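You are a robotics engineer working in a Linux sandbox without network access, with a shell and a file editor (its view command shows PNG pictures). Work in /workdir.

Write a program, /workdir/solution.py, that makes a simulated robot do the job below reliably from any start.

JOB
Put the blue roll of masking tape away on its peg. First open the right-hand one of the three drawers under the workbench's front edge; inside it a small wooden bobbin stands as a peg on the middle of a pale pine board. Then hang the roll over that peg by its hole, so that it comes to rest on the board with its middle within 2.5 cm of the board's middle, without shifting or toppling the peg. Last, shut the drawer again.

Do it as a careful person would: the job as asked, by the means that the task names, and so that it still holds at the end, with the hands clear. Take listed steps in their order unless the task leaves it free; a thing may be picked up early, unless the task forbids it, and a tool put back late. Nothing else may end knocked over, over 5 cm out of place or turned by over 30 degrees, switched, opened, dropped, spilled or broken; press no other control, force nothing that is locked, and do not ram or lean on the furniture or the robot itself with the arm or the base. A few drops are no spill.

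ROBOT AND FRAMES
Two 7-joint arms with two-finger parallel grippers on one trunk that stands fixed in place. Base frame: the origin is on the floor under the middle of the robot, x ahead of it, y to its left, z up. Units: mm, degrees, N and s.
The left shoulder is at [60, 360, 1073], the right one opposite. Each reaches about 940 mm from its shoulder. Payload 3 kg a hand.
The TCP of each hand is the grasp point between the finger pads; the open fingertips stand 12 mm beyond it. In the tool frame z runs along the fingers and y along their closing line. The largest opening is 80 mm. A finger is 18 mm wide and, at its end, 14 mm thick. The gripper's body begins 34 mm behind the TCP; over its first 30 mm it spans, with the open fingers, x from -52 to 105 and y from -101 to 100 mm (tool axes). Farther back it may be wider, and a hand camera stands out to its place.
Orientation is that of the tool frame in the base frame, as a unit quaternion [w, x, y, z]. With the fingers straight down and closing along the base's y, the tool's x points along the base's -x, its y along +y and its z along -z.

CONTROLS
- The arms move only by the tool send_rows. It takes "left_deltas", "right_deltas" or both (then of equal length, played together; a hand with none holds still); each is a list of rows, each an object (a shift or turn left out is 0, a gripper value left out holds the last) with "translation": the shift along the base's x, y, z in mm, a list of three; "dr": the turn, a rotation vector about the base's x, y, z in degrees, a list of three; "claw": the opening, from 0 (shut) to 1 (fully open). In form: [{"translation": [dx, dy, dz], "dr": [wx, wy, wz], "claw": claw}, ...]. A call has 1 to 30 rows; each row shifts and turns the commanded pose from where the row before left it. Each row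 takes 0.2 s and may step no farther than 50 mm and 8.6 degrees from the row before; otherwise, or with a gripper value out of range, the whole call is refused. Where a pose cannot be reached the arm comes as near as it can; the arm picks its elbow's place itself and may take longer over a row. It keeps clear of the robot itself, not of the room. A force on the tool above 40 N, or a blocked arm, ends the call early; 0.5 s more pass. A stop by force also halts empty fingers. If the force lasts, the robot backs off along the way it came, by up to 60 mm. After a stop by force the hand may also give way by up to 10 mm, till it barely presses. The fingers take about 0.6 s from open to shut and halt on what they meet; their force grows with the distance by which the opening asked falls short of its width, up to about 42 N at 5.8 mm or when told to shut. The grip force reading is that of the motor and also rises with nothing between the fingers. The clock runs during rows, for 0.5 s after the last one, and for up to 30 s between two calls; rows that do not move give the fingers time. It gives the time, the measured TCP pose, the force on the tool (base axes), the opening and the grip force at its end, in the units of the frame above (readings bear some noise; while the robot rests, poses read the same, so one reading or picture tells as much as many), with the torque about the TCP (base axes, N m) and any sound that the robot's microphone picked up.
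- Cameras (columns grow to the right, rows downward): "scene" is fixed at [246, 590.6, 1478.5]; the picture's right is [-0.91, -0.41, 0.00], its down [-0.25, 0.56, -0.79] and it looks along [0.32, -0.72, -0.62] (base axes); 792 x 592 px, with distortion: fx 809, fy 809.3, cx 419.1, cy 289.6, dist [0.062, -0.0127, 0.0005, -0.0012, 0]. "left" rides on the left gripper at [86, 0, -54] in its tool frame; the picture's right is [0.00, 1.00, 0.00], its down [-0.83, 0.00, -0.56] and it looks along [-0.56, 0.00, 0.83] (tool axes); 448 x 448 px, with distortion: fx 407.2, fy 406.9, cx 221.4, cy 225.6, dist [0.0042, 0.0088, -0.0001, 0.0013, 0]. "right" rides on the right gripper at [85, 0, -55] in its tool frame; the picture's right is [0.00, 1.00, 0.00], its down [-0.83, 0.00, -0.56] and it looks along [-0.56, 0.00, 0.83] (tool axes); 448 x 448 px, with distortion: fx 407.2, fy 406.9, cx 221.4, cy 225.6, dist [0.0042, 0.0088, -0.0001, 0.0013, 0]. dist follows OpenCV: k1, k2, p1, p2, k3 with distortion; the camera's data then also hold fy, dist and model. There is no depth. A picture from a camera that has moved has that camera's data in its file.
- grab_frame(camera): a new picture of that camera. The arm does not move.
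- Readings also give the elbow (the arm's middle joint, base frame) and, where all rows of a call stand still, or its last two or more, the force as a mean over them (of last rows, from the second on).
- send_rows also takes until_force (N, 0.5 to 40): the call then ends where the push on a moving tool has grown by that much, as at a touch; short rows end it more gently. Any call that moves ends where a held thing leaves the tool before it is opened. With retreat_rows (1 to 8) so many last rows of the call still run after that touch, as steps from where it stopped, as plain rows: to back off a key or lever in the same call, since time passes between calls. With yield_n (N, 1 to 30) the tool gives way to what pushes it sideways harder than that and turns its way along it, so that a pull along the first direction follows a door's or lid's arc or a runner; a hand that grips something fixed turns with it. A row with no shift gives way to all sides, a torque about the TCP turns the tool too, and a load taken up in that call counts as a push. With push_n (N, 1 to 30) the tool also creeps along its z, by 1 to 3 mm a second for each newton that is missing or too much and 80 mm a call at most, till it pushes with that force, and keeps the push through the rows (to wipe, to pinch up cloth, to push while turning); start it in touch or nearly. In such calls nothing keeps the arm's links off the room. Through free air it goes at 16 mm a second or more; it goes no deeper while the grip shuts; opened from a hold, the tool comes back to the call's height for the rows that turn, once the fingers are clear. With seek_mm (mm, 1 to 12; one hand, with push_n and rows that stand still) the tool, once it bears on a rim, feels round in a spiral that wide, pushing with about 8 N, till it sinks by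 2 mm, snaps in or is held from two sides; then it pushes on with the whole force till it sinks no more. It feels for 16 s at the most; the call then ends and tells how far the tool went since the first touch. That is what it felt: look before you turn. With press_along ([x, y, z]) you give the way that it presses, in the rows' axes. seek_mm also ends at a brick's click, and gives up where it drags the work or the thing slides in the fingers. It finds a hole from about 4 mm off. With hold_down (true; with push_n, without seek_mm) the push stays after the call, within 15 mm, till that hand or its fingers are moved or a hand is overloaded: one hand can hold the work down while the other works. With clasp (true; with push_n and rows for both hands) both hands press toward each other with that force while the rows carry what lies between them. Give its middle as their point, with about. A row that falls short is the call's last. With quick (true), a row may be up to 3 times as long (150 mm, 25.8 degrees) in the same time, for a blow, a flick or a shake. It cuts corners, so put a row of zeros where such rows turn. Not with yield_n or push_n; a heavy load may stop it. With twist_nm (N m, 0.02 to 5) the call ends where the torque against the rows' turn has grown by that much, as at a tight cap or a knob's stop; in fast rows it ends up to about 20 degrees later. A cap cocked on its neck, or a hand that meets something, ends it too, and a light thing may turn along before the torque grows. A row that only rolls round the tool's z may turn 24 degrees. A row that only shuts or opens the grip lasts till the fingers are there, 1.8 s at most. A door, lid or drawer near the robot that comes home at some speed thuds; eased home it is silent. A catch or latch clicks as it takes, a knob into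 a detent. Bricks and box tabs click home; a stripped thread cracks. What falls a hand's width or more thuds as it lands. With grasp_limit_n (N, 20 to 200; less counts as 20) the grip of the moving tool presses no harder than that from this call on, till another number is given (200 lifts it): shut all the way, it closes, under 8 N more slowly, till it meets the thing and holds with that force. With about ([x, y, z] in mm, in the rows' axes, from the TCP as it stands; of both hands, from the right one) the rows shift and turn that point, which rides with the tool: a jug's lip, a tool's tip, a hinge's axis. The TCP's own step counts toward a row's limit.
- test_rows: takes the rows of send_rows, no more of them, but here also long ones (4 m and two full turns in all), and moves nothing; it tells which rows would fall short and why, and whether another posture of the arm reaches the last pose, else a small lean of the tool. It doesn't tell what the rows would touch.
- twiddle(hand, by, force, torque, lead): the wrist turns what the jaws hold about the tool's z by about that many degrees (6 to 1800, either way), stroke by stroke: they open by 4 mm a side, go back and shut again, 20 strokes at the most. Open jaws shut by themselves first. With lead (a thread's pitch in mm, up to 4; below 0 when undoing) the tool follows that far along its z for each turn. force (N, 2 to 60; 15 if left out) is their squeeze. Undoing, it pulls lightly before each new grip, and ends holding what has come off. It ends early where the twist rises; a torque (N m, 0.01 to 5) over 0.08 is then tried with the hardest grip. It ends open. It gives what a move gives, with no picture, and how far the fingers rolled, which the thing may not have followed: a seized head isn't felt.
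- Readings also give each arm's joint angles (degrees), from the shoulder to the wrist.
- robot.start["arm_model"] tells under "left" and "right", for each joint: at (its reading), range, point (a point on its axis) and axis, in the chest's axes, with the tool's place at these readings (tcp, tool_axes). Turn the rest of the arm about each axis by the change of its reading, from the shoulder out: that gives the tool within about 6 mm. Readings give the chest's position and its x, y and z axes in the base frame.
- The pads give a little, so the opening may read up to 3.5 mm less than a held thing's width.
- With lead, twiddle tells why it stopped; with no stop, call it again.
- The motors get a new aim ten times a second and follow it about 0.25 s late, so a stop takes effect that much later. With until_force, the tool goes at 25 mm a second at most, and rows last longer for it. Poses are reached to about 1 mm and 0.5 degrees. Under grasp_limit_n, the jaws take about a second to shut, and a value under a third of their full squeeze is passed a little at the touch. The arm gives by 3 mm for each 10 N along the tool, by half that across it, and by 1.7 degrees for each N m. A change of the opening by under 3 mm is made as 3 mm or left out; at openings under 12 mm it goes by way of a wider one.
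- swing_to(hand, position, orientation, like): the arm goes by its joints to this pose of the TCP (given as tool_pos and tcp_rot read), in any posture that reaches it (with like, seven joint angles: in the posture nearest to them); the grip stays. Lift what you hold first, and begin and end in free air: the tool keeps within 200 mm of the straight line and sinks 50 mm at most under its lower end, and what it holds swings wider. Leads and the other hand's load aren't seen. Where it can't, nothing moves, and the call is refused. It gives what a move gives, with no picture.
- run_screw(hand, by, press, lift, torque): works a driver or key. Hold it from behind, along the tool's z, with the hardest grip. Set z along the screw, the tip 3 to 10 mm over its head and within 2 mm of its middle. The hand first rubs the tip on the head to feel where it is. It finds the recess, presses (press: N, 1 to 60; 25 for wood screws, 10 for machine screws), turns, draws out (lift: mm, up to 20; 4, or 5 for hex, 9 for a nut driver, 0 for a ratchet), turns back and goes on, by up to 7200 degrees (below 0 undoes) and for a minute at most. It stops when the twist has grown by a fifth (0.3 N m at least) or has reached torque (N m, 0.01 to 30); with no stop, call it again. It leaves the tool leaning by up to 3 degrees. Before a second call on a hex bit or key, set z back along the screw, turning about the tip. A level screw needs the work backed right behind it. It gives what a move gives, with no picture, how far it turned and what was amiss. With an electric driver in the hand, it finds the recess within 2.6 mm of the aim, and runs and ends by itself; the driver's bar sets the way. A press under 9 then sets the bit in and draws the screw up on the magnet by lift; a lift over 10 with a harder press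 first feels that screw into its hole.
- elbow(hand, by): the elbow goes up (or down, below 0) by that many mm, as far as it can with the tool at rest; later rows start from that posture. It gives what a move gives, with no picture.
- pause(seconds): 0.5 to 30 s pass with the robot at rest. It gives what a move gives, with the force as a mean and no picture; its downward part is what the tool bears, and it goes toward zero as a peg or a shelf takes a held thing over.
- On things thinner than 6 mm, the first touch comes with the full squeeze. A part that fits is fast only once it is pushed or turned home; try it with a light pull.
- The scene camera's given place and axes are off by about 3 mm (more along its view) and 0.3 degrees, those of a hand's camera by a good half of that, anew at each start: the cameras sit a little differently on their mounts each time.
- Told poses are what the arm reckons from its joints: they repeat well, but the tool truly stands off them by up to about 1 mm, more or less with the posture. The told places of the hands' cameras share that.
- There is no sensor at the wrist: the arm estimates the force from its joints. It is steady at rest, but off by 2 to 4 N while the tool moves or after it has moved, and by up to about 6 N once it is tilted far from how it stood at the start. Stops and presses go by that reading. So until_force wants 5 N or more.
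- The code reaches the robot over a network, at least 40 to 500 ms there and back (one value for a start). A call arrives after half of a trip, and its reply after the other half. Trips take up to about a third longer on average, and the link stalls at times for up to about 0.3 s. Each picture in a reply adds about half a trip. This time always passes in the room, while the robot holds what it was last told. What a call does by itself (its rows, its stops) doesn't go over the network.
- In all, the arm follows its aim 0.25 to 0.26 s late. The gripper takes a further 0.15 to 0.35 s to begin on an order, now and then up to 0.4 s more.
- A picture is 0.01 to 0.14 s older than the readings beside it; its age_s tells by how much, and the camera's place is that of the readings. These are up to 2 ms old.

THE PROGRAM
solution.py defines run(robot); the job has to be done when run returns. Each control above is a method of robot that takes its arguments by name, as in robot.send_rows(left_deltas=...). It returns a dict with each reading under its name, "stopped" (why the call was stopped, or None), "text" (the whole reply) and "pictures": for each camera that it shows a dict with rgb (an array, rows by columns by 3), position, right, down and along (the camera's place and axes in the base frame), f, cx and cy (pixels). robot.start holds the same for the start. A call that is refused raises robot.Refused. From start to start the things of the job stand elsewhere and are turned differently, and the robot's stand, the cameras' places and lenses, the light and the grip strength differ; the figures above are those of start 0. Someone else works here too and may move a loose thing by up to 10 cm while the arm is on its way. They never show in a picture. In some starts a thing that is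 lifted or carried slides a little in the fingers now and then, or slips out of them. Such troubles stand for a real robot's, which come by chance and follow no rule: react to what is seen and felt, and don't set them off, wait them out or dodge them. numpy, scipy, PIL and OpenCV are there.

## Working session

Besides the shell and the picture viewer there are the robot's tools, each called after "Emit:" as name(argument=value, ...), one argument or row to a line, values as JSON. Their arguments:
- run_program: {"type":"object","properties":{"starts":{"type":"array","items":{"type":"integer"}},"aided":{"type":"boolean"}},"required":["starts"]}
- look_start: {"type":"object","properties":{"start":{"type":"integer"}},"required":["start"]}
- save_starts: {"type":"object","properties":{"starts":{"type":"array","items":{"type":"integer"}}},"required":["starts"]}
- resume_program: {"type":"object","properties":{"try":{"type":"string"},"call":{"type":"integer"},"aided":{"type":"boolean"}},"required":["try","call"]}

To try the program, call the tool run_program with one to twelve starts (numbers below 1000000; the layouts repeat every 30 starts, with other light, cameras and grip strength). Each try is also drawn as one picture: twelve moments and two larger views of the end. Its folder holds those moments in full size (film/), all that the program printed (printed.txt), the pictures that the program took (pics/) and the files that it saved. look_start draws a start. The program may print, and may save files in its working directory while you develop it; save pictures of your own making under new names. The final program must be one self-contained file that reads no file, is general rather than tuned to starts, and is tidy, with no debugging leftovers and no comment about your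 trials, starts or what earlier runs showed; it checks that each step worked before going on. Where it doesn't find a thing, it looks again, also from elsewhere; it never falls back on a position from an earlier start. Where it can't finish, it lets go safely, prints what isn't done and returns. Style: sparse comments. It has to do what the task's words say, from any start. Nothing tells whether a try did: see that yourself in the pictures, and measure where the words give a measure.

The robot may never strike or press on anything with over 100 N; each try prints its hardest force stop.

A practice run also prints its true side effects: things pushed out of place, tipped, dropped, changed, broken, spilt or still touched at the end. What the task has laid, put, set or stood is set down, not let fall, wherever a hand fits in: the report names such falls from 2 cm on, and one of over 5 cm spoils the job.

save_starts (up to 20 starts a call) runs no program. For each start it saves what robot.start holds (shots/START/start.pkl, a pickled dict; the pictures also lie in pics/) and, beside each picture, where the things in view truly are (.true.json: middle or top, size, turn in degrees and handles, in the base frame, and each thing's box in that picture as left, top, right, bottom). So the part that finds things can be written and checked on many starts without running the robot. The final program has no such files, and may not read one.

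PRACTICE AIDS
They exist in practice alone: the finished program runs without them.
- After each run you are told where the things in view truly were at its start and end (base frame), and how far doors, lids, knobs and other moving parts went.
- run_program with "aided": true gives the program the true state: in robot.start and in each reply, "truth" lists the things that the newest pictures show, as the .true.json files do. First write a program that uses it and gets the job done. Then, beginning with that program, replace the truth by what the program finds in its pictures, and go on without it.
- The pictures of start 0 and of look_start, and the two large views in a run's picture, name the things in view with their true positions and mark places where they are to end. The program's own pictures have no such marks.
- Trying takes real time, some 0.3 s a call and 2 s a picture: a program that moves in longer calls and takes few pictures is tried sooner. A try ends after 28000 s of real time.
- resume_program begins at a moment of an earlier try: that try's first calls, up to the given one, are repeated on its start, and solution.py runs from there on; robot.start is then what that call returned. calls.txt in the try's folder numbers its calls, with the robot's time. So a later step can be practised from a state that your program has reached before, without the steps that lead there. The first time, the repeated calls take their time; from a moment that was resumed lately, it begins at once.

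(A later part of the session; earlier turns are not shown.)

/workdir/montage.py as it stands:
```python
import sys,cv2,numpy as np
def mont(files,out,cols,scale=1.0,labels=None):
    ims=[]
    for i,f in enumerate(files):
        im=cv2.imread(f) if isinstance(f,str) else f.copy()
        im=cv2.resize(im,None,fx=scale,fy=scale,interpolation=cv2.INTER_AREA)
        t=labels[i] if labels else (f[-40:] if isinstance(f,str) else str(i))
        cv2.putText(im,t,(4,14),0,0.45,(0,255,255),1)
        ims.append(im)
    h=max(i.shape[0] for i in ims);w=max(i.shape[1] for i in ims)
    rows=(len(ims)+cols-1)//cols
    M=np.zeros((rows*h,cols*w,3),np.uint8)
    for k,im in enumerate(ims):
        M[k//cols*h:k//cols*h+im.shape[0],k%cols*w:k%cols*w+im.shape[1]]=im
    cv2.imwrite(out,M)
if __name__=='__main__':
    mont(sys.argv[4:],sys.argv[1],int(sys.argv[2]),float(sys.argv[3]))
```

```bash
cd /workdir && cat parts/c_arm.py parts/d_job.py
```

```text
# Arms

# The gripper's body, the box at its back, the camera and the wrist as spheres in the tool frame.
HAND_BALLS = np.array([[0, y, -55, 21] for y in (-83, -55, -28, 0, 28, 55, 83)]
                      + [[0, y, z, 29] for y in (-77, -38, 0, 38, 77) for z in (-72, -90)]
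                      + [[-50, y, z, 3] for y in (-13, 13) for z in range(-48, -82, -4)]
                      + [[x, y, z, 3] for x, z in ((92, -52), (106, -69)) for y in (-12, 12)]
                      + [[90, 0, -72, 18], [0, -60, -120, 35], [0, 60, -120, 35]]
                      + [[0, 0, z, 48] for z in (-120, -150, -180, -210, -245)], float)


def hand_balls(tool):
    return np.c_[tool(HAND_BALLS[:, :3]), HAND_BALLS[:, 3]]


class Arm:
    def __init__(self, robot, name, readings):
        self.robot, self.name, self.readings = robot, name, readings
        self.side = 1 if name == "left" else -1
        model = robot.start["arm_model"][name]
        chest = np.array(robot.start["chest position"])
        self.zero = np.array(model["at"])
        self.low, self.high = np.array(model["range"]).T
        self.points = np.array(model["point"]) + chest
        self.axes = np.array(model["axis"]) / norm(model["axis"])[:, None]
        self.tool = Pose(model["tcp"] + chest, rotmat(rotvec(np.array(model["tool_axes"]).T)))

    def reading(self, what):
        return np.array(self.readings[f"{self.name}_{what}"], float)

    @property
    def pose(self):
        return Pose(self.reading("tool_pos"), Rotation.from_quat(np.roll(self.reading("tcp_rot"), -1)).as_matrix())

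    @property
    def joints(self):
        return self.reading("joint angles")

    @property
    def force(self):
        return self.reading("contact_force")

    @property
    def width(self):
        return float(self.reading("grip_width"))

    def forward(self, q):
        R, t = np.eye(3), np.zeros(3)
        points, axes = [], []
        for point, axis, angle in zip(self.points, self.axes, q - self.zero):
            points.append(R @ point + t)
            axes.append(R @ axis)
            R = R @ turn(axis, angle)
            t = points[-1] - R @ point
        return Pose(t, R) @ self.tool, np.array(points), np.array(axes)

    def solve(self, goal, q, rounds=40):
        """The joint angles near q that put the tool at goal, or None."""
        for _ in range(rounds):
            tool, points, axes = self.forward(q)
            shift, spin = tool.way_to(goal)
            miss = np.r_[shift / 300, np.radians(spin)]
            if np.abs(miss).max() < 2e-3:
                return q
            J = np.r_[np.cross(axes, tool.p - points).T / 300, axes.T]
            step = np.degrees(J.T @ np.linalg.solve(J @ J.T + 1e-3 * np.eye(6), miss))
            q = np.clip(q + step * min(1, 25 / np.abs(step).max()), self.low, self.high)
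        return None

    def postures(self, goal):
        """Some elbow-up postures that reach goal."""
        wrist = goal([0, 0, -207]) - self.points[0]
        if norm(wrist) > 806:
            return []
        bearing = -self.side * np.degrees(np.arctan2(wrist[1], wrist[0]))
        found = []
        for swivel in (0, -25, 25):
            q = np.array([bearing - swivel, 20, swivel, 110, 0, 50, 0])
            for joint in (4, 5, 4, 5, 6):
                tool, _, axes = self.forward(q)
                column = 0 if joint == 6 else 2
                have, want = np.cross(axes[joint], [tool.R[:, column], goal.R[:, column]])
                q[joint] += np.degrees(np.arctan2(np.cross(have, want) @ axes[joint], have @ want))
            middle = (self.low + self.high) / 2
            q = self.solve(goal, np.clip((q - middle + 180) % 360 - 180 + middle, self.low, self.high))
            if q is not None:
                found.append(q)
        return found

    def follow(self, q, poses):
        """The postures passed on straight moves from q through poses, or None."""
        passed = [q]
        for goal in poses:
            start = self.forward(q)[0]
            shift, spin = start.way_to(goal)
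            n = int(max(norm(shift) / 50, norm(spin) / 12)) + 1
            for part in np.arange(1, n + 1) / n:
                q = self.solve(Pose(start.p + part * shift, rotmat(part * spin) @ start.R), q, 12)
                if q is None or np.abs(q - passed[-1]).max() > 40:
                    return None
                passed.append(q)
        return passed[1:]

    def balls(self, q):
        tool, points, axes = self.forward(q)
        elbow, wrist = points[3], points[5]
        links = [elbow, wrist, wrist - 75 * self.side * axes[5], (elbow + 2 * wrist) / 3, (2 * elbow + wrist) / 3]
        return np.r_[hand_balls(tool), np.c_[links, [95, 58, 56, 65, 75]]]

    def slack(self, postures):
        """Degrees left to the nearest joint limit, the stretched elbow or the straight wrist."""
        q = np.array(postures)
        return min((q - self.low).min(), (self.high - q).min(), q[:, 3].min() - 28, np.abs(q[:, 5]).min() + 8)

    def call(self, control, **arguments):
        try:
            reply = getattr(self.robot, control)(**arguments)
        except self.robot.Refused as refusal:
            raise Trouble(f"the {self.name} arm refused a move ({refusal})") from refusal
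        self.readings.update(reply)
        return reply["stopped"]

    def play(self, rows, **options):
        for i in range(0, len(rows), 30):
            stopped = self.call("send_rows", **{f"{self.name}_deltas": rows[i:i + 30]}, **options)
            if stopped:
                return stopped
        return None

    def try_move(self, *poses, step=35.0, **options):
        """Goes straight through poses; returns why it was stopped, if it was."""
        rows, start = [], self.pose
        for goal in poses:
            shift, spin = start.way_to(goal)
            n = int(max(norm(shift) / step, norm(spin) / 7)) + 1
            rows += [{"translation": (shift / n).tolist(), "dr": (spin / n).tolist()}] * n
            start = goal
        return self.play(rows, **options)

    def move(self, *poses, **options):
        stopped = self.try_move(*poses, **options)
        if not stopped and norm(self.pose.p - poses[-1].p) > 8:
            stopped = "fell short"
        if stopped:
            raise Trouble(f"the {self.name} arm did not get through ({stopped})")

    def swing(self, q):
        goal = self.forward(q)[0]
        quaternion = np.roll(Rotation.from_matrix(goal.R).as_quat(), 1)
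        stopped = self.call("swing_to", hand=self.name, position=goal.p.tolist(),
                            orientation=quaternion.tolist(), like=q.tolist())
        if stopped:
            raise Trouble(f"the {self.name} arm did not get through ({stopped})")

    def jaws(self, *widths):
        self.play([{"claw": float(np.clip(w / 80, 0, 1))} for w in widths])

    def ease(self):
        """Gives way to the force on the tool."""
        if norm(self.force) > 7:
            self.try_move(self.pose @ Pose(self.force @ self.pose.R * [0.15, 0.15, 0.3]))

    def look(self):
        return View(self.robot.grab_frame(camera=self.name)["pictures"][self.name], self.pose, self.width)


# The job

def comfort(slack, gap):
    return min(slack, 25) + 15 * np.log(np.clip(gap, 1, 20))


class Job:
    def __init__(self, robot):
        self.robot = robot
        readings = dict(robot.start)
        self.arms = [Arm(robot, name, readings) for name in ("left", "right")]
        self.bench = self.board = self.peg = self.stray = None
        self.opening, self.friction = 0.0, 20.0
        self.no_room = []

    def drawer(self, opening=None):
        return self.bench @ Pose(-X * (self.opening if opening is None else opening))

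    def high(self, pose):
        return pose.at_height(self.bench.p[2] + HIGH_Z)

    # Planning and getting about

    def clearance(self, balls, opening):
        points, radii = balls[:, :3], balls[:, 3]
        on_bench = self.bench.local(points)
        in_drawer = on_bench + X * opening
        boxes = [(points, *STAND),
                 (np.abs(points), [0, 280, 0], [140, 440, 1150]),
                 (on_bench, *TOP),
                 (on_bench, [300, END_Y, TOP_Z], [900, 1400, TOP_Z + 42]),
                 (in_drawer, [FACE_X, -FACE_Y, FACE_LOW_Z], [INNER_X, FACE_Y, FACE_TOP_Z]),
                 (in_drawer, [FACE_X, INNER_Y, FACE_LOW_Z], [BACK_X, FACE_Y, WALL_Z]),
                 (in_drawer, [FACE_X, -FACE_Y, FACE_LOW_Z], [BACK_X, -INNER_Y, WALL_Z]),
                 (in_drawer, [FACE_X, -INNER_Y, FACE_LOW_Z], [BACK_X, INNER_Y, BOARD_Z]),
                 (in_drawer, [FACE_X, -18, FACE_LOW_Z], [BACK_X, INNER_Y, BLOCKS_Z])]
        if self.peg:
            boxes.append((self.peg.local(points), [-PEG_R, -PEG_R, 0], [PEG_R, PEG_R, PEG_H]))
        return min(gap_to_box(local, radii, low, high) for local, low, high in boxes)

    def choose(self, ways, arms=None, opening=None, from_here=False):
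        """Of ways given as (cost, key, tool poses), the one an arm follows best: arm, first posture, key."""
        opening = self.opening if opening is None else opening
        least_slack, least_gap = (1, 3) if from_here else (4, 7)
        ranked = []
        for cost, key, poses in ways:
            gap = self.clearance(np.vstack([hand_balls(pose) for pose in poses]), opening)
            if gap > least_gap:
                ranked.append((comfort(np.inf, gap) - cost, cost, key, poses))
        best, good_enough = None, 0.0
        for (hope, cost, key, poses), arm in product(sorted(ranked, key=lambda way: -way[0]), arms or self.arms):
            good_enough += 0.25 if best else 0
            if best and best[0] + good_enough > hope + 0.5:
                break
            for q in [arm.joints] if from_here else arm.postures(poses[0]):
                passed = arm.follow(q, poses)
                if passed is None:
                    continue
                balls = np.vstack([arm.balls(posture) for posture in passed])
                to_other = gap_to_box(balls[:, :3] * [1, -arm.side, 1], balls[:, 3], *PARKED_HAND)
                slack, gap = arm.slack(passed), min(self.clearance(balls, opening), to_other)
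                score = comfort(slack, gap) - cost - (abs(q[2]) + np.abs(q - arm.joints).max()) / 60
                if slack > least_slack and gap > least_gap and (not best or score > best[0]):
                    best = score, arm, q, key
        if not best:
            raise Trouble("no arm reaches there")
        return best[1:]

    def park(self, arm):
        goal = fingers_down(400, arm.side * 500, 1130)
        if not arm.pose.near(goal, 20, 10):
            arm.swing(arm.postures(goal)[0])

    def begin(self, arm, q):
        self.park(self.arms[arm is self.arms[0]])
        if np.abs(q - arm.joints).max() > 2:
            try:
                arm.swing(q)
            except Trouble:
                self.park(arm)
                arm.swing(q)

    def withdraw(self, arm, lift=0.0):
        """Comes out from under the top and goes up."""
        x, _, z = self.bench.local(arm.pose.p)
        if z < HIGH_Z - 10:
            up = arm.pose.shifted(Z * lift)
            out = up.shifted(-self.bench.R @ X * (max(0, x + 75) if z < TOP_Z else 0))
            if lift:
                arm.move(up, step=8)
            arm.move(out, self.high(out), step=30)

    def look_from(self, poses, arms=None):
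        arm, q, pose = self.choose([(i, pose, [self.high(pose), pose]) for i, pose in enumerate(poses)], arms)
        self.begin(arm, q)
        arm.move(pose)
        view = arm.look()
        self.withdraw(arm)
        return view

    def look_around(self, places):
        for poses in places:
            try:
                yield self.look_from(poses)
            except Trouble:
                continue

    # Finding things

    def locate_bench(self):
        views = []
        for x, y, inward in ((400, 210, 15), (350, 280, -20), (350, 230, 45), (520, 330, 0)):
            for arm in self.arms:
                arm.try_move(arm.pose.at_height(1180), fingers_down(x, arm.side * y, 1180, -arm.side * inward))
            views = views[-2:] + [arm.look() for arm in self.arms]
            self.bench = find_bench(views)
            if self.bench:
                front = self.look_from([self.bench @ level(0, 0, 0, yaw) @ fingers_down(-160, 0, 190, lean=lean)
                                        for lean in (26, 14) for yaw in (0, -25, 25)])
                self.bench = fit_bench(views + [front], self.bench)[1]
                if self.bench:
                    return
        raise Trouble("the right-hand drawer was not found")

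    def check_opening(self):
        """Looks down on the drawer's front; where it is not as reckoned, a second look has to agree."""
        def over_front():
            for x, y in ((35, 150), (20, 100), (45, 200), (0, 150)):
                x = min(x - self.opening, -120)
                yield [self.bench @ fingers_down(x, -side * y, HIGH_Z, 90 * side) for side in (1, -1)]

        reckoned, last = self.opening, np.inf
        for view in self.look_around(over_front()):
            seen = find_opening(view, self.bench)
            if seen is not None:
                self.opening = reckoned if abs(seen - reckoned) < 14 else max(seen, 0.0)
                if self.opening == reckoned or abs(seen - last) < 8:
                    return
                last = seen
        raise Trouble("the drawer's front was not seen")

    def over_peg(self):
        x, y, _ = self.bench.local(self.peg.p)
        return [self.bench @ fingers_down(min(x - 75 - 3 * lean, -95), y, 190, yaw, lean)
                for lean in (0, 12) for yaw in (0, -15, 15)]

    def see_peg(self, view):
        board = find_board(view, self.drawer())
        peg = board and find_peg(view, board)
        if peg:
            self.board, self.peg = board, peg
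        return bool(peg)

    def over_drawer(self):
        for x, y, z in ((155, 0, HIGH_Z), (190, -90, 240), (190, 90, 240), (90, 0, HIGH_Z)):
            yield [self.drawer() @ fingers_down(x, y, z, yaw) for yaw in (0, -15, 15)]

    def locate_peg(self):
        if not any(map(self.see_peg, self.look_around(self.over_drawer()))):
            raise Trouble("no upright peg was found in the drawer")

    def locate_roll(self):
        over_top = ([self.bench @ fingers_down(-80, y, HIGH_Z + 60, yaw, 10) for yaw in (0, -20, 20)]
                    for y in (0, -220, 220, 440))
        places = (poses for pair in zip(over_top, self.over_drawer()) for poses in pair)
        scene = View(self.robot.grab_frame(camera="scene")["pictures"]["scene"])
        for view in chain([scene], self.look_around(places)):
            roll = find_roll(view, self.bench)
            if roll:
                return roll
        raise Trouble("the roll was not found")

    # The drawer: by its handle while that is far enough from the robot, else by its front wall

    def on_handle(self, opening, skew, flip):
        along = turn(Z, skew) @ X
        pitch = turn(Y, np.clip(6 + 0.4 * opening, 6, 34))
        return self.drawer(opening) @ Pose([0, 0, 0], pitch @ np.c_[np.cross(flip * Z, along), flip * Z, along])

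    def to_handle(self, *style):
        grip = self.on_handle(self.opening, *style)
        if self.opening < 70:
            near = [self.on_handle(self.opening + gap, *style) for gap in (70, 25)]
        else:
            near = [grip @ Pose(-Z * 30)]
        return [self.high(near[0])] + near + [grip]

    def on_wall(self, opening, y, yaw):
        return self.drawer(opening) @ fingers_down((FACE_X + INNER_X) / 2, y, FACE_TOP_Z - 17, yaw)

    def drag(self, arm, grip, goal, step=10.0, **options):
        """Slides the gripped drawer toward goal, giving way sideways; returns why it was stopped."""
        origin, width = self.opening + self.bench.local(arm.pose.p)[0], arm.width
        for opening in np.linspace(self.opening, goal, int(abs(goal - self.opening) / 65) + 2)[1:]:
            shift = 0.12 * (arm.force @ self.bench.R) * [0, 1, 1] + X * (self.opening - opening)
            stopped = arm.try_move(Pose(arm.pose.p + self.bench.R @ shift, grip(opening).R), step=step, **options)
            self.opening = origin - self.bench.local(arm.pose.p)[0]
            if arm.width < width / 2:
                raise Trouble("the drawer slipped from the fingers")
            if stopped:
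                return stopped
            if abs(shift[0]) > 30:
                self.friction = abs(arm.force @ self.bench.R @ X)
        return None

    def creep(self, arm, grip, goal):
        """Slides the drawer slowly toward goal, until that takes clearly more force than the runners do."""
        applied = np.sign(goal - self.opening) * arm.force @ self.bench.R @ X
        step = max(0.8, abs(goal - self.opening) / 28)
        self.drag(arm, grip, goal, step, until_force=float(np.clip(self.friction + 8 - applied, 5, 40)))

    def slide_by_handle(self, goal):
        ways = [(abs(style[0]) / 5, style,
                 self.to_handle(*style) + [self.on_handle(o, *style) for o in np.linspace(self.opening, goal, 4)])
                for style in ((0, 1), (0, -1), (-20, 1), (20, -1), (-35, 1), (35, -1))]
        arm, q, style = self.choose(ways, opening=min(goal, self.opening))
        grip = partial(self.on_handle, skew=style[0], flip=style[1])
        self.begin(arm, q)
        arm.jaws(40)
        try:
            up, *down = self.to_handle(*style)
            arm.move(up.shifted(-Z * 120))
            arm.move(*down, step=5, until_force=15)
            for width in (18, 13):
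                arm.jaws(width)
                arm.ease()
            arm.jaws(0)
            if abs(arm.width - 2 * BAR_R) > 4:
                raise Trouble("the fingers missed the handle")
            if goal:
                self.bench = self.bench.at_height(arm.pose.p[2])
            if self.drag(arm, grip, max(goal, 10)):
                raise Trouble("the drawer sticks")
            if not goal:
                self.creep(arm, grip, -13)
                if self.opening > 5:
                    raise Trouble("the drawer did not come home")
                self.opening = 0.0
        finally:
            arm.ease()
            arm.jaws(40)
            up, *near, _ = self.to_handle(*style)
            arm.try_move(*near[::-1], step=15)
            arm.move(up)

    def slide_by_wall(self, goal):
        ways = []
        for y, yaw in product((0, -100, 100), (90, -90)):
            grip = partial(self.on_wall, y=y, yaw=yaw)
            first, last = grip(self.opening), grip(goal)
            ways.append((abs(y) / 50, grip, [self.high(first), first, last, self.high(last)]))
        arm, q, grip = self.choose(ways, opening=min(goal, self.opening))
        self.begin(arm, q)
        arm.jaws(60)
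        try:
            arm.move(grip(self.opening).shifted(Z * 40))
            arm.move(grip(self.opening), step=5, until_force=10)
            arm.jaws(38, 33, 28, 0)
            if not 10 < arm.width < 27:
                raise Trouble("the fingers missed the drawer's front")
            if self.drag(arm, grip, min(goal, WIDE_OPEN - 10)):
                raise Trouble("the drawer sticks")
            if goal > WIDE_OPEN - 10:
                self.creep(arm, grip, goal)
        finally:
            arm.ease()
            arm.jaws(60)
            arm.move(self.high(arm.pose))

    def slide_to(self, goal):
        reason = "the drawer did not stay where it was put"
        for _ in range(3):
            try:
                if goal:
                    if self.opening < HALF_OPEN - 20:
                        self.slide_by_handle(HALF_OPEN)
                    self.slide_by_wall(goal)
                else:
                    if self.opening > HALF_OPEN + 10:
                        self.slide_by_wall(HALF_OPEN)
                    self.slide_by_handle(0)
            except Trouble as trouble:
                reason = trouble
                print(f"Looking at the drawer again: {trouble}.")
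            self.check_opening()
            if abs(self.opening - goal) < (12 if goal else 1):
                return
        raise Trouble(reason)

    def open_drawer(self):
        self.locate_bench()
        corners = [[x, side * y, 0] for x, y in ((-BAR_R, POST_Y), (FACE_X, FACE_Y)) for side in (-1, 1)]
        goal = WIDE_OPEN
        while goal > HALF_OPEN and gap_to_box(self.drawer(goal)(corners), 0, *STAND) < 12:
            goal -= 2
        self.slide_to(goal)

    def shut_drawer(self):
        self.board = self.peg = None
        self.slide_to(0)

    # The roll: held by its wall on the side that faces the drawer's middle

    @property
    def grip_side(self):
        return 1 if self.bench.local(self.peg.p)[1] < 0 else -1

    def on_peg(self):
        """Ends for the roll as (cost, pose); each leaves room for the inner finger beside the peg."""
        x, y, z = self.bench.local(self.peg.p)
        ends = []
        for yaw, short in ((0, 0), (10, 2), (-10, 0), (-21, -3), (21, 3), (21, 8), (21, 13), (30, 13), (21, 16)):
            aside = self.grip_side * min(9, 19 - short)
            end = level(x - short, y + aside, z + ROLL_H / 2, self.grip_side * yaw)
            ends.append((abs(yaw) / 6 + max(short - 3, 0), self.bench @ end))
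        return ends

    def on_top(self):
        return [(abs(yaw) / 8 + abs(y) / 50, self.bench @ level(85, y, TOP_Z + ROLL_H / 2, yaw))
                for y in (0, -120, 120) for yaw in (0, -45, 45)]

    def route(self, start, end):
        """The roll's poses on a low way from start to end, passing the top's edge well off the peg."""
        a, b = self.bench.local(start.p), self.bench.local(end.p)
        first, last = (ROLL_H / 2 + (TOP_Z + 20 if p[2] > TOP_Z else BOARD_Z + PEG_H + 14) for p in (a, b))
        places = [[b[0], b[1], last], b]
        if first != last:
            x = min(a[0], b[0], -ROLL_R - 20)
            y = self.bench.local(self.peg.p)[1] + self.grip_side * 120
            places = [[x, y, first], [x, y, last]] + places
        lifted = start.at_height(self.bench.p[2] + first + min(start.tilt, 15))
        return [lifted] + [Pose(self.bench(place), end.R) for place in places]

    def plan_pick(self, roll, ends, spins, leans):
        ways = []
        for spin, lean in product(spins, leans):
            depth = 7 - lean / 8
            hold = fingers_down(0, self.grip_side * (ROLL_R + HOLE_R) / 2, ROLL_H / 2 - depth, lean=lean).inverse()
            start = roll @ level(0, 0, 0, spin)
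            grip = start @ hold.inverse()
            if any(norm(grip([-27 * Y, 27 * Y]) - spot).min() < 34 for spot in self.no_room + [self.peg(25 * Z)]):
                continue
            near = grip @ Pose(-Z * 100)
            for cost, end in ends:
                cost += abs(lean - 12) / 4 + norm(start.way_to(end)[1]) / 15
                carried = [pose @ hold.inverse() for pose in self.route(start, end)]
                ways.append((cost, (spin, hold), [self.high(near), near, grip] + carried))
        return self.choose(ways)

    def pick(self, arm, roll, spin, hold):
        """Closes in on the roll, looking again until it lies still, and grips it."""
        planned, gaps = roll, [100, 40]
        grip = level(0, 0, 0, spin) @ hold.inverse()
        arm.jaws(42)
        for _ in range(6):
            arm.move(roll @ grip @ Pose(-Z * gaps[0]), step=25)
            before, roll = roll, find_roll(arm.look(), self.bench)
            if not roll or not roll.near(planned, 35, 12):
                self.stray = roll
                raise Trouble("the roll is no longer where it was")
            if roll.near(before, 3, 6):
                gaps.pop(0)
            if not gaps:
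                break
        else:
            raise Trouble("the roll does not lie still")
        goal = roll @ grip
        arm.try_move(goal, step=5, until_force=8)
        if not arm.pose.near(goal, 5, 5):
            self.no_room.append(goal(27 * self.grip_side * Y))
            raise Trouble("the fingers met something on the way to the roll")
        arm.jaws(28, 0)

    def check_hold(self, arm, hold):
        """The roll's pose in the tool frame, as the hand's camera sees it."""
        roll = arm.width > 10 and find_held_roll(arm.look(), arm.pose @ hold)
        if not roll:
            raise Trouble("the roll is not in the fingers")
        return arm.pose.inverse() @ roll

    def plan_carry(self, arm, hold, ends):
        ways = []
        for cost, end in ends:
            poses = [pose @ hold.inverse() for pose in self.route(arm.pose @ hold, end)]
            ways.append((cost, poses, poses))
        return self.choose(ways, [arm], from_here=True)[2]

    def touch_down(self, arm, end):
        arm.try_move(end.shifted(Z * 9), step=4, until_force=7)
        for force in (5, 8):
            stopped = arm.try_move(end.shifted(-Z * 10), step=1, until_force=force)
            if arm.width < 10:
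                raise Trouble("the roll is not in the fingers")
            if not stopped or arm.pose.p[2] < end.p[2] + 6:
                return True
        return False

    def carry(self, arm, hold, ends):
        """Sets the roll down at one of ends, planning anew when it has slid in the fingers."""
        way = []
        for _ in range(16):
            seen = self.check_hold(arm, hold)
            if not way or not seen.near(hold, 4, 4):
                hold = seen
                way = self.plan_carry(arm, hold, ends)
                while len(way) > 1 and arm.pose.near(way[0], 2, 2):
                    way.pop(0)
            if len(way) > 1:
                arm.move(way.pop(0), step=18)
            elif self.touch_down(arm, way.pop()):
                return
            else:
                break
        raise Trouble("the roll could not be set down")

    def move_roll(self, roll):
        """Takes the roll to the peg or, where no grip allows that, to a handier place on the top."""
        try:
            arm, q, (spin, hold) = self.plan_pick(roll, self.on_peg(), range(-90, 91, 15), (0, 12, 22, 28, 33))
            self.see_peg(self.look_from(self.over_peg(), [arm]))
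            ends = self.on_peg()
        except Trouble:
            ends = self.on_top()
            arm, q, (spin, hold) = self.plan_pick(roll, ends, range(-165, 181, 30), (0, 15, 30))
        self.begin(arm, q)
        try:
            self.pick(arm, roll, spin, hold)
            try:
                self.carry(arm, hold, ends)
            except Trouble:
                self.put_back(arm, hold)
                raise
        finally:
            if 5 < arm.width < 26:
                arm.jaws(27)
            self.withdraw(arm, lift=np.clip(BOARD_Z + 70 - self.bench.local(arm.pose.p)[2], 5, 75))
        return arm

    def put_back(self, arm, hold):
        """Lays a roll that is still held on the top or, failing that, on what is right below it."""
        try:
            self.carry(arm, hold, self.on_top())
        except Trouble:
            if arm.width > 10:
                arm.try_move(arm.pose.at_height(self.bench.p[2] + FLOOR_Z), step=4, until_force=6)

    def hangs(self, roll):
        x, y, z = self.board.local(roll.p)
        over_peg = norm(self.peg.local(roll.p)[:2]) < HOLE_R
        return over_peg and np.hypot(x, y) < 24 and abs(z - ROLL_H / 2) < 13 and roll.tilt < 6

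    def hang_roll(self):
        self.locate_peg()
        roll, reason = None, "the roll did not come to rest round the peg"
        for _ in range(12):
            roll, self.stray = self.stray or roll or self.locate_roll(), None
            try:
                arms = [self.move_roll(roll)]
            except Trouble as trouble:
                arms, reason = None, trouble
                print(f"Looking for the roll again: {trouble}.")
            view = self.look_from(self.over_peg(), arms)
            roll = find_roll(view, self.bench)
            if roll and self.hangs(roll):
                peg = find_peg(view, self.board)
                if not peg or not peg.near(self.peg, 8, 180):
                    print("The peg does not seem to stand where it did.")
                return
            self.see_peg(view)
        raise Trouble(reason)


def run(robot):
    job = Job(robot)
    steps = [("open the drawer", job.open_drawer),
             ("hang the roll on the peg", job.hang_roll),
             ("shut the drawer", job.shut_drawer)]
    for done, (_, step) in enumerate(steps):
        try:
            step()
        except Trouble as trouble:
            print(f"Stopped: {trouble}. Not done: {', '.join(name for name, _ in steps[done:])}.")
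            return
    print("The roll hangs on its peg and the drawer is shut.")
```

```bash
cd /workdir && cat parts/z_dev.py parts/z_drop.py parts/z_collect.py; cat vt.py t6.py t7.py tplan.py; ls runs | tail -40
```

```text
_run = run
def run(robot):
    import pickle, sys, time
    np.set_printoptions(precision=1, suppress=True, linewidth=200)
    out = open('moves.txt', 'w'); log = []; T = {t['name']: t for t in robot.start.get('truth') or []}; R = dict(robot.start)
    def stack():
        f, names = sys._getframe(2), []
        while f and f.f_code.co_name != 'run':
            names.append(f.f_code.co_name); f = f.f_back
        return [n for n in names if n not in ('play', '_drop', 'try_move', 'move', 'look', 'look_from', 'look_around', '<genexpr>', 'swing')]
    call = Arm.call
    def logged(self, control, **a):
        s = call(self, control, **a); R.update(self.readings)
        print(self.readings['clock'], self.name, '<'.join(stack()[:2]), self.pose.p, 'F', self.force, 'w', self.width, 'q', self.joints.round(), s or '', *[l for l in self.readings['text'].split('\n') if not l.startswith(('left', 'right', 'chest', 'clock'))], file=out)
        return s
    Arm.call = logged
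    class Proxy:
        def __getattr__(self, k): return getattr(robot, k)
        def grab_frame(self, camera):
            r = robot.grab_frame(camera=camera)
            T.update({t['name']: t for t in r.get('truth') or []})
            log.append((stack()[0], camera, r['pictures'][camera], dict(T), {k: v for k, v in R.items() if k not in ('pictures', 'truth')}))
            print('   picture', len(log) - 1, log[-1][0], camera, 'tape', T.get('masking tape', {}).get('centre'), T.get('masking tape', {}).get('tilt'), 'drawer', T.get('right bench drawer', {}).get('now'), 'peg', T.get('beech bobbin', {}).get('centre'), file=out)
            return r
    def show(x):
        if isinstance(x, Pose): return '%s yaw %.1f tilt %.1f' % (x.p, x.yaw, x.tilt)
        if isinstance(x, tuple): return ' '.join(map(show, x))
        if isinstance(x, Arm): return x.name
        if isinstance(x, list): return show(x[-1])
        return str(x)[:60]
    def wrap(f):
        def g(*a, **k):
            t = time.process_time(); r = 'FAILED'
            try:
                r = f(*a, **k); return r
            finally: print('  ', f.__name__, show(r), '(%.1f s)' % (time.process_time() - t), file=out)
        return g
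    for n in ('find_bench', 'find_opening', 'find_board', 'find_peg', 'find_roll', 'find_held_roll'): globals()[n] = wrap(globals()[n])
    for n in ('plan_pick', 'plan_carry', 'check_hold'): setattr(Job, n, wrap(getattr(Job, n)))
    try:
        _run(Proxy())
    finally:
        out.close()
        pickle.dump(log, open('log.pkl', 'wb'))


_init, _play, _state = Job.__init__, Arm.play, {}
def _job(self, robot):
    _init(self, robot)
    _state.update(job=self, left=int(np.asarray(robot.start['pictures']['scene']['rgb']).sum()) % DROP_ROWS)
    print('DROP at row', _state['left'])
def _drop(self, rows, **o):
    import sys
    job = _state['job']
    if _state['left'] >= 0 and sys._getframe(3).f_code.co_name == 'carry' and 'translation' in rows[0]:
        p = self.pose.p.copy()
        for i, row in enumerate(rows):
            p += row['translation']
            if job.bench.local(p)[0] < 10:
                _state['left'] -= 1
                if _state['left'] < 0:
                    _play(self, rows[:i] + [dict(r, claw=0.32) for r in rows[i:i + 2]] + [{'claw': 0.32}, {'claw': 0.32}, {'claw': 0}], **o)
                    print('dropped at', job.bench.local(self.pose.p).round())
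                    return 'test drop'
    return _play(self, rows, **o)
Job.__init__, Arm.play = _job, _drop
DROP_ROWS = 16

DROP_ROWS = 5
def _collect(self):
    self.locate_peg()
    for _ in range(5):
        try: self.move_roll(self.locate_roll())
        except Trouble as t: print(t)
        r = [t for t in self.robot.grab_frame(camera='scene').get('truth') or [] if t['name'] == 'masking tape']
        if _state['left'] < 0 or r and r[0]['centre'][2] < 820: break
    def collect():
        self.robot.grab_frame(camera='scene')
        for x, y, z, yaw, lean in ((-205, 0, HIGH_Z, 0, 0), (-170, -40, 190, 25, 8), (-170, 110, 190, -25, 8)):
            try: self.look_from([self.bench @ fingers_down(x, y, z, yaw + d, lean) for d in (0, -15, 15)])
            except Trouble as t: print(t)
    collect()
    raise Trouble('collected')
Job.hang_roll = _collect
import pickle,glob,geo,time,sys
exec(open('parts/a_head.py').read()+open('parts/b_see.py').read())
def toolpose(r,c): return Pose(r[c+'_tool_pos'],Rotation.from_quat(np.roll(r[c+'_tcp_rot'],-1)).as_matrix())
def mk(e):
    tag,c,p,T,r=e[:5]
    return View(p) if c=='scene' else View(p,toolpose(r,c),r[c+'_grip_width'])
def logs(pat):
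    for f in sorted(glob.glob(f'runs/{pat}/log.pkl')):
        yield f.split('/')[1],pickle.load(open(f,'rb'))
def truebench(L):
    h,R,a=geo.frame(L[0][3]);return level(*h,a)
def err(B,p): return np.r_[B.local(p.p),p.yaw-B.yaw]
from montage import mont
def overlay(e,v,items,k=2,g=0.7):
    im=cv2.resize(e[2]['rgb'][:,:,::-1],None,fx=k,fy=k,interpolation=cv2.INTER_CUBIC)
    im=(255*(im/255.)**g).astype(np.uint8)
    for E,P,S in items:
        px,_,w=v.trace(E,P,S)
        for u in px[w>0]: cv2.circle(im,tuple(((u*k+(k-1)/2)*16).astype(int)),12,(0,255,0),-1,cv2.LINE_AA,4)
    return im
import pickle,glob,re,numpy as np
from PIL import Image, ImageDraw
exec(open('parts/a_head.py').read()+open('parts/b_see.py').read())
np.set_printoptions(precision=1,suppress=True,linewidth=200)
import geo
def bench_of(d,log):
    s=int(d.split('start')[1]); _,T=geo.load(s%30); h,R,a=geo.frame(T)
    return level(*h,a)
if __name__=='__main__':
  rows=[]
  for d in sorted(glob.glob('runs/011*')):
    log=pickle.load(open(d+'/log.pkl','rb')); b=bench_of(d,log)
    t=log[-1][3]['masking tape']
    print(d,b.local(t['centre']),t['tilt'],'peg',b.local(log[-1][3]['beech bobbin']['centre']))
    rows.append([Image.fromarray(np.array(e[2]['rgb'],np.uint8)).resize((260,260)) for e in log[-3:]])
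    ImageDraw.Draw(rows[-1][0]).text((3,3),d)
  W=Image.new('RGB',(1560,1560))
  for i,r in enumerate(rows):
    for j,im in enumerate(r): W.paste(im,(780*(i%2)+260*j,260*(i//2)))
  W.save('v/a.png')
from vt import *
import t6
np.set_printoptions(precision=0,suppress=True,linewidth=200)
def rep(b,t,V):
    t0=time.time();r=find_roll(V,b)
    if not r: return 'None'.ljust(40)
    return ('%s t%.0f m%.2f %.0fs'%(b.local(r.p)-b.local(t['centre']),r.tilt,np.mean([overlap(v,r) for v in V]),time.time()-t0)).ljust(40)
for n,L in logs('011*'):
    b=truebench(L);t=L[-1][3]['masking tape'];V=[mk(e) for e in L[-4:]]
    print(n.ljust(12),min(t['tilt'],180-t['tilt']),*[rep(b,t,v) for v in ([V[0]],[V[1]],[V[2]],V[1:3])],flush=True)
for n,L in logs('010*'):
    if n.split('start')[1] not in ('6','20','21'): continue
    b=truebench(L);t=L[-1][3]['masking tape']
    print(n,t['tilt'],[e[1] for e in L[-2:]],*[rep(b,t,[mk(e)]) for e in L[-2:]])
import geo,time,types,sys
from sol import *
pegx=float(sys.argv[1])
for s in (map(int,sys.argv[2:]) if sys.argv[2:] else range(30)):
    d,T=geo.load(s);h,R,a=geo.frame(T)
    j=Job(types.SimpleNamespace(start=d));j.bench=level(*h,a);j.opening=357
    j.peg=j.drawer()@Pose([pegx,-110,BOARD_Z]);t=time.time()
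    roll=Pose(T['masking tape']['centre'],j.bench.R).at_height(h[2]+TOP_Z+12.5)
    try:
        arm,q,(spin,hold)=j.plan_pick(roll,j.on_peg(),range(-90,91,15),(0,12,22,28,33))
        t=time.time()-t
        g=roll@level(0,0,0,spin)@hold.inverse();P=arm.follow(q,[g@Pose(-Z*100),g])
        arm.readings.update({arm.name+'_joint angles':P[-1],arm.name+'_tool_pos':g.p,arm.name+'_tcp_rot':np.roll(Rotation.from_matrix(g.R).as_quat(),1)})
        w=j.plan_carry(arm,hold,j.on_peg());P2=arm.follow(P[-1],w)
        print(s,round(a),arm.name,'spin',spin,'lean %.0f'%(180-hold.tilt),'end yaw %.0f'%(w[-1].yaw-a),j.peg.local((w[-1]@hold).p),'slack %.0f %.0f gap %.0f %.0f'%(arm.slack(P),arm.slack(P2),j.clearance(np.vstack([arm.balls(x) for x in P]),357),j.clearance(np.vstack([arm.balls(x) for x in P2]),357)),'t %.1f'%t,end=' ')
        for nm,poses,arms in [('peg',j.over_peg(),[arm])]+[('dr',p,None) for p in j.over_drawer()]+[('top%d'%y,[j.bench @ fingers_down(-80, y, HIGH_Z + 60, yaw, 10) for yaw in (0, -20, 20)],None) for y in (0,-220,220,440)]+[('op%d'%x,[j.bench @ fingers_down(x, -s * y, HIGH_Z, 90 * s) for s in (1, -1)],None) for x, y in ((-175, 170), (-230, 140), (-130, 200))]:
            try: j.choose([(3*i,p,[j.high(p),p]) for i,p in enumerate(poses)],arms)
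            except Trouble: print('no',nm,end=' ')
        print()
    except Trouble as e: print(s,'FAIL',e,'t %.1f'%(time.time()-t))
008_start14
008_start15
008_start16
008_start18
008_start26
008_start4
008_start6
008_start9
009_start19
009_start20
009_start21
009_start22
009_start25
009_start27
009_start28
009_start9
010_start0
010_start1
010_start10
010_start11
010_start15
010_start2
010_start20
010_start21
010_start27
010_start28
010_start5
010_start6
011_start0
011_start10
011_start11
011_start13
011_start17
011_start2
011_start23
011_start28
011_start3
011_start5
011_start7
011_start8
```

```bash
cd /workdir && python t6.py 2>&1 | tail -40; cat showlog.py
```

```text
runs/011_start0 [-30.2  30.9 -12. ] 156 peg [ -80.8 -109.3   -3. ]
runs/011_start10 [-117.1   72.7    1. ] 180 peg [ -38.9 -110.1   -3. ]
runs/011_start11 [-188.   37.  -15.] 160 peg [ -33. -110.   -3.]
runs/011_start13 [-96.1   1.8   1. ] 0 peg [ -68.8 -110.    -4. ]
runs/011_start17 [-27.   81.1 -34. ] 0 peg [-129.2 -110.2   -3. ]
runs/011_start2 [-66.3 159.6 -13. ] 156 peg [-115.6 -110.3   -3. ]
runs/011_start23 [-178.    17.9  -16. ] 160 peg [ -20.6 -110.8   -3. ]
runs/011_start28 [-97.1  15.5 -11. ] 154 peg [-141.5 -109.7   -4. ]
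runs/011_start3 [-20.7  55.8 -10. ] 154 peg [ -71.  -109.9   -3. ]
runs/011_start5 [ -44.8 -121.2   10. ] 90 peg [-157.6 -109.8   -3. ]
runs/011_start7 [-30.7 143.8 -34. ] 180 peg [-112.  -111.5   -3. ]
runs/011_start8 [-22.4  29.2 -13. ] 158 peg [ -68.6 -110.    -3. ]
import pickle,sys,numpy as np
from montage import mont
ims=[];lab=[]
tags=sys.argv[1].split(',')
for r in sys.argv[4:]:
    for tag,c,p,*_ in pickle.load(open(r+'/log.pkl','rb')):
        if c!='scene' and (tags==['all'] or tag in tags): ims.append(p['rgb'][:,:,::-1]);lab.append(r[-6:]+' '+tag+' '+c)
mont(ims,'v/a.png',int(sys.argv[2]),float(sys.argv[3]),lab)
```

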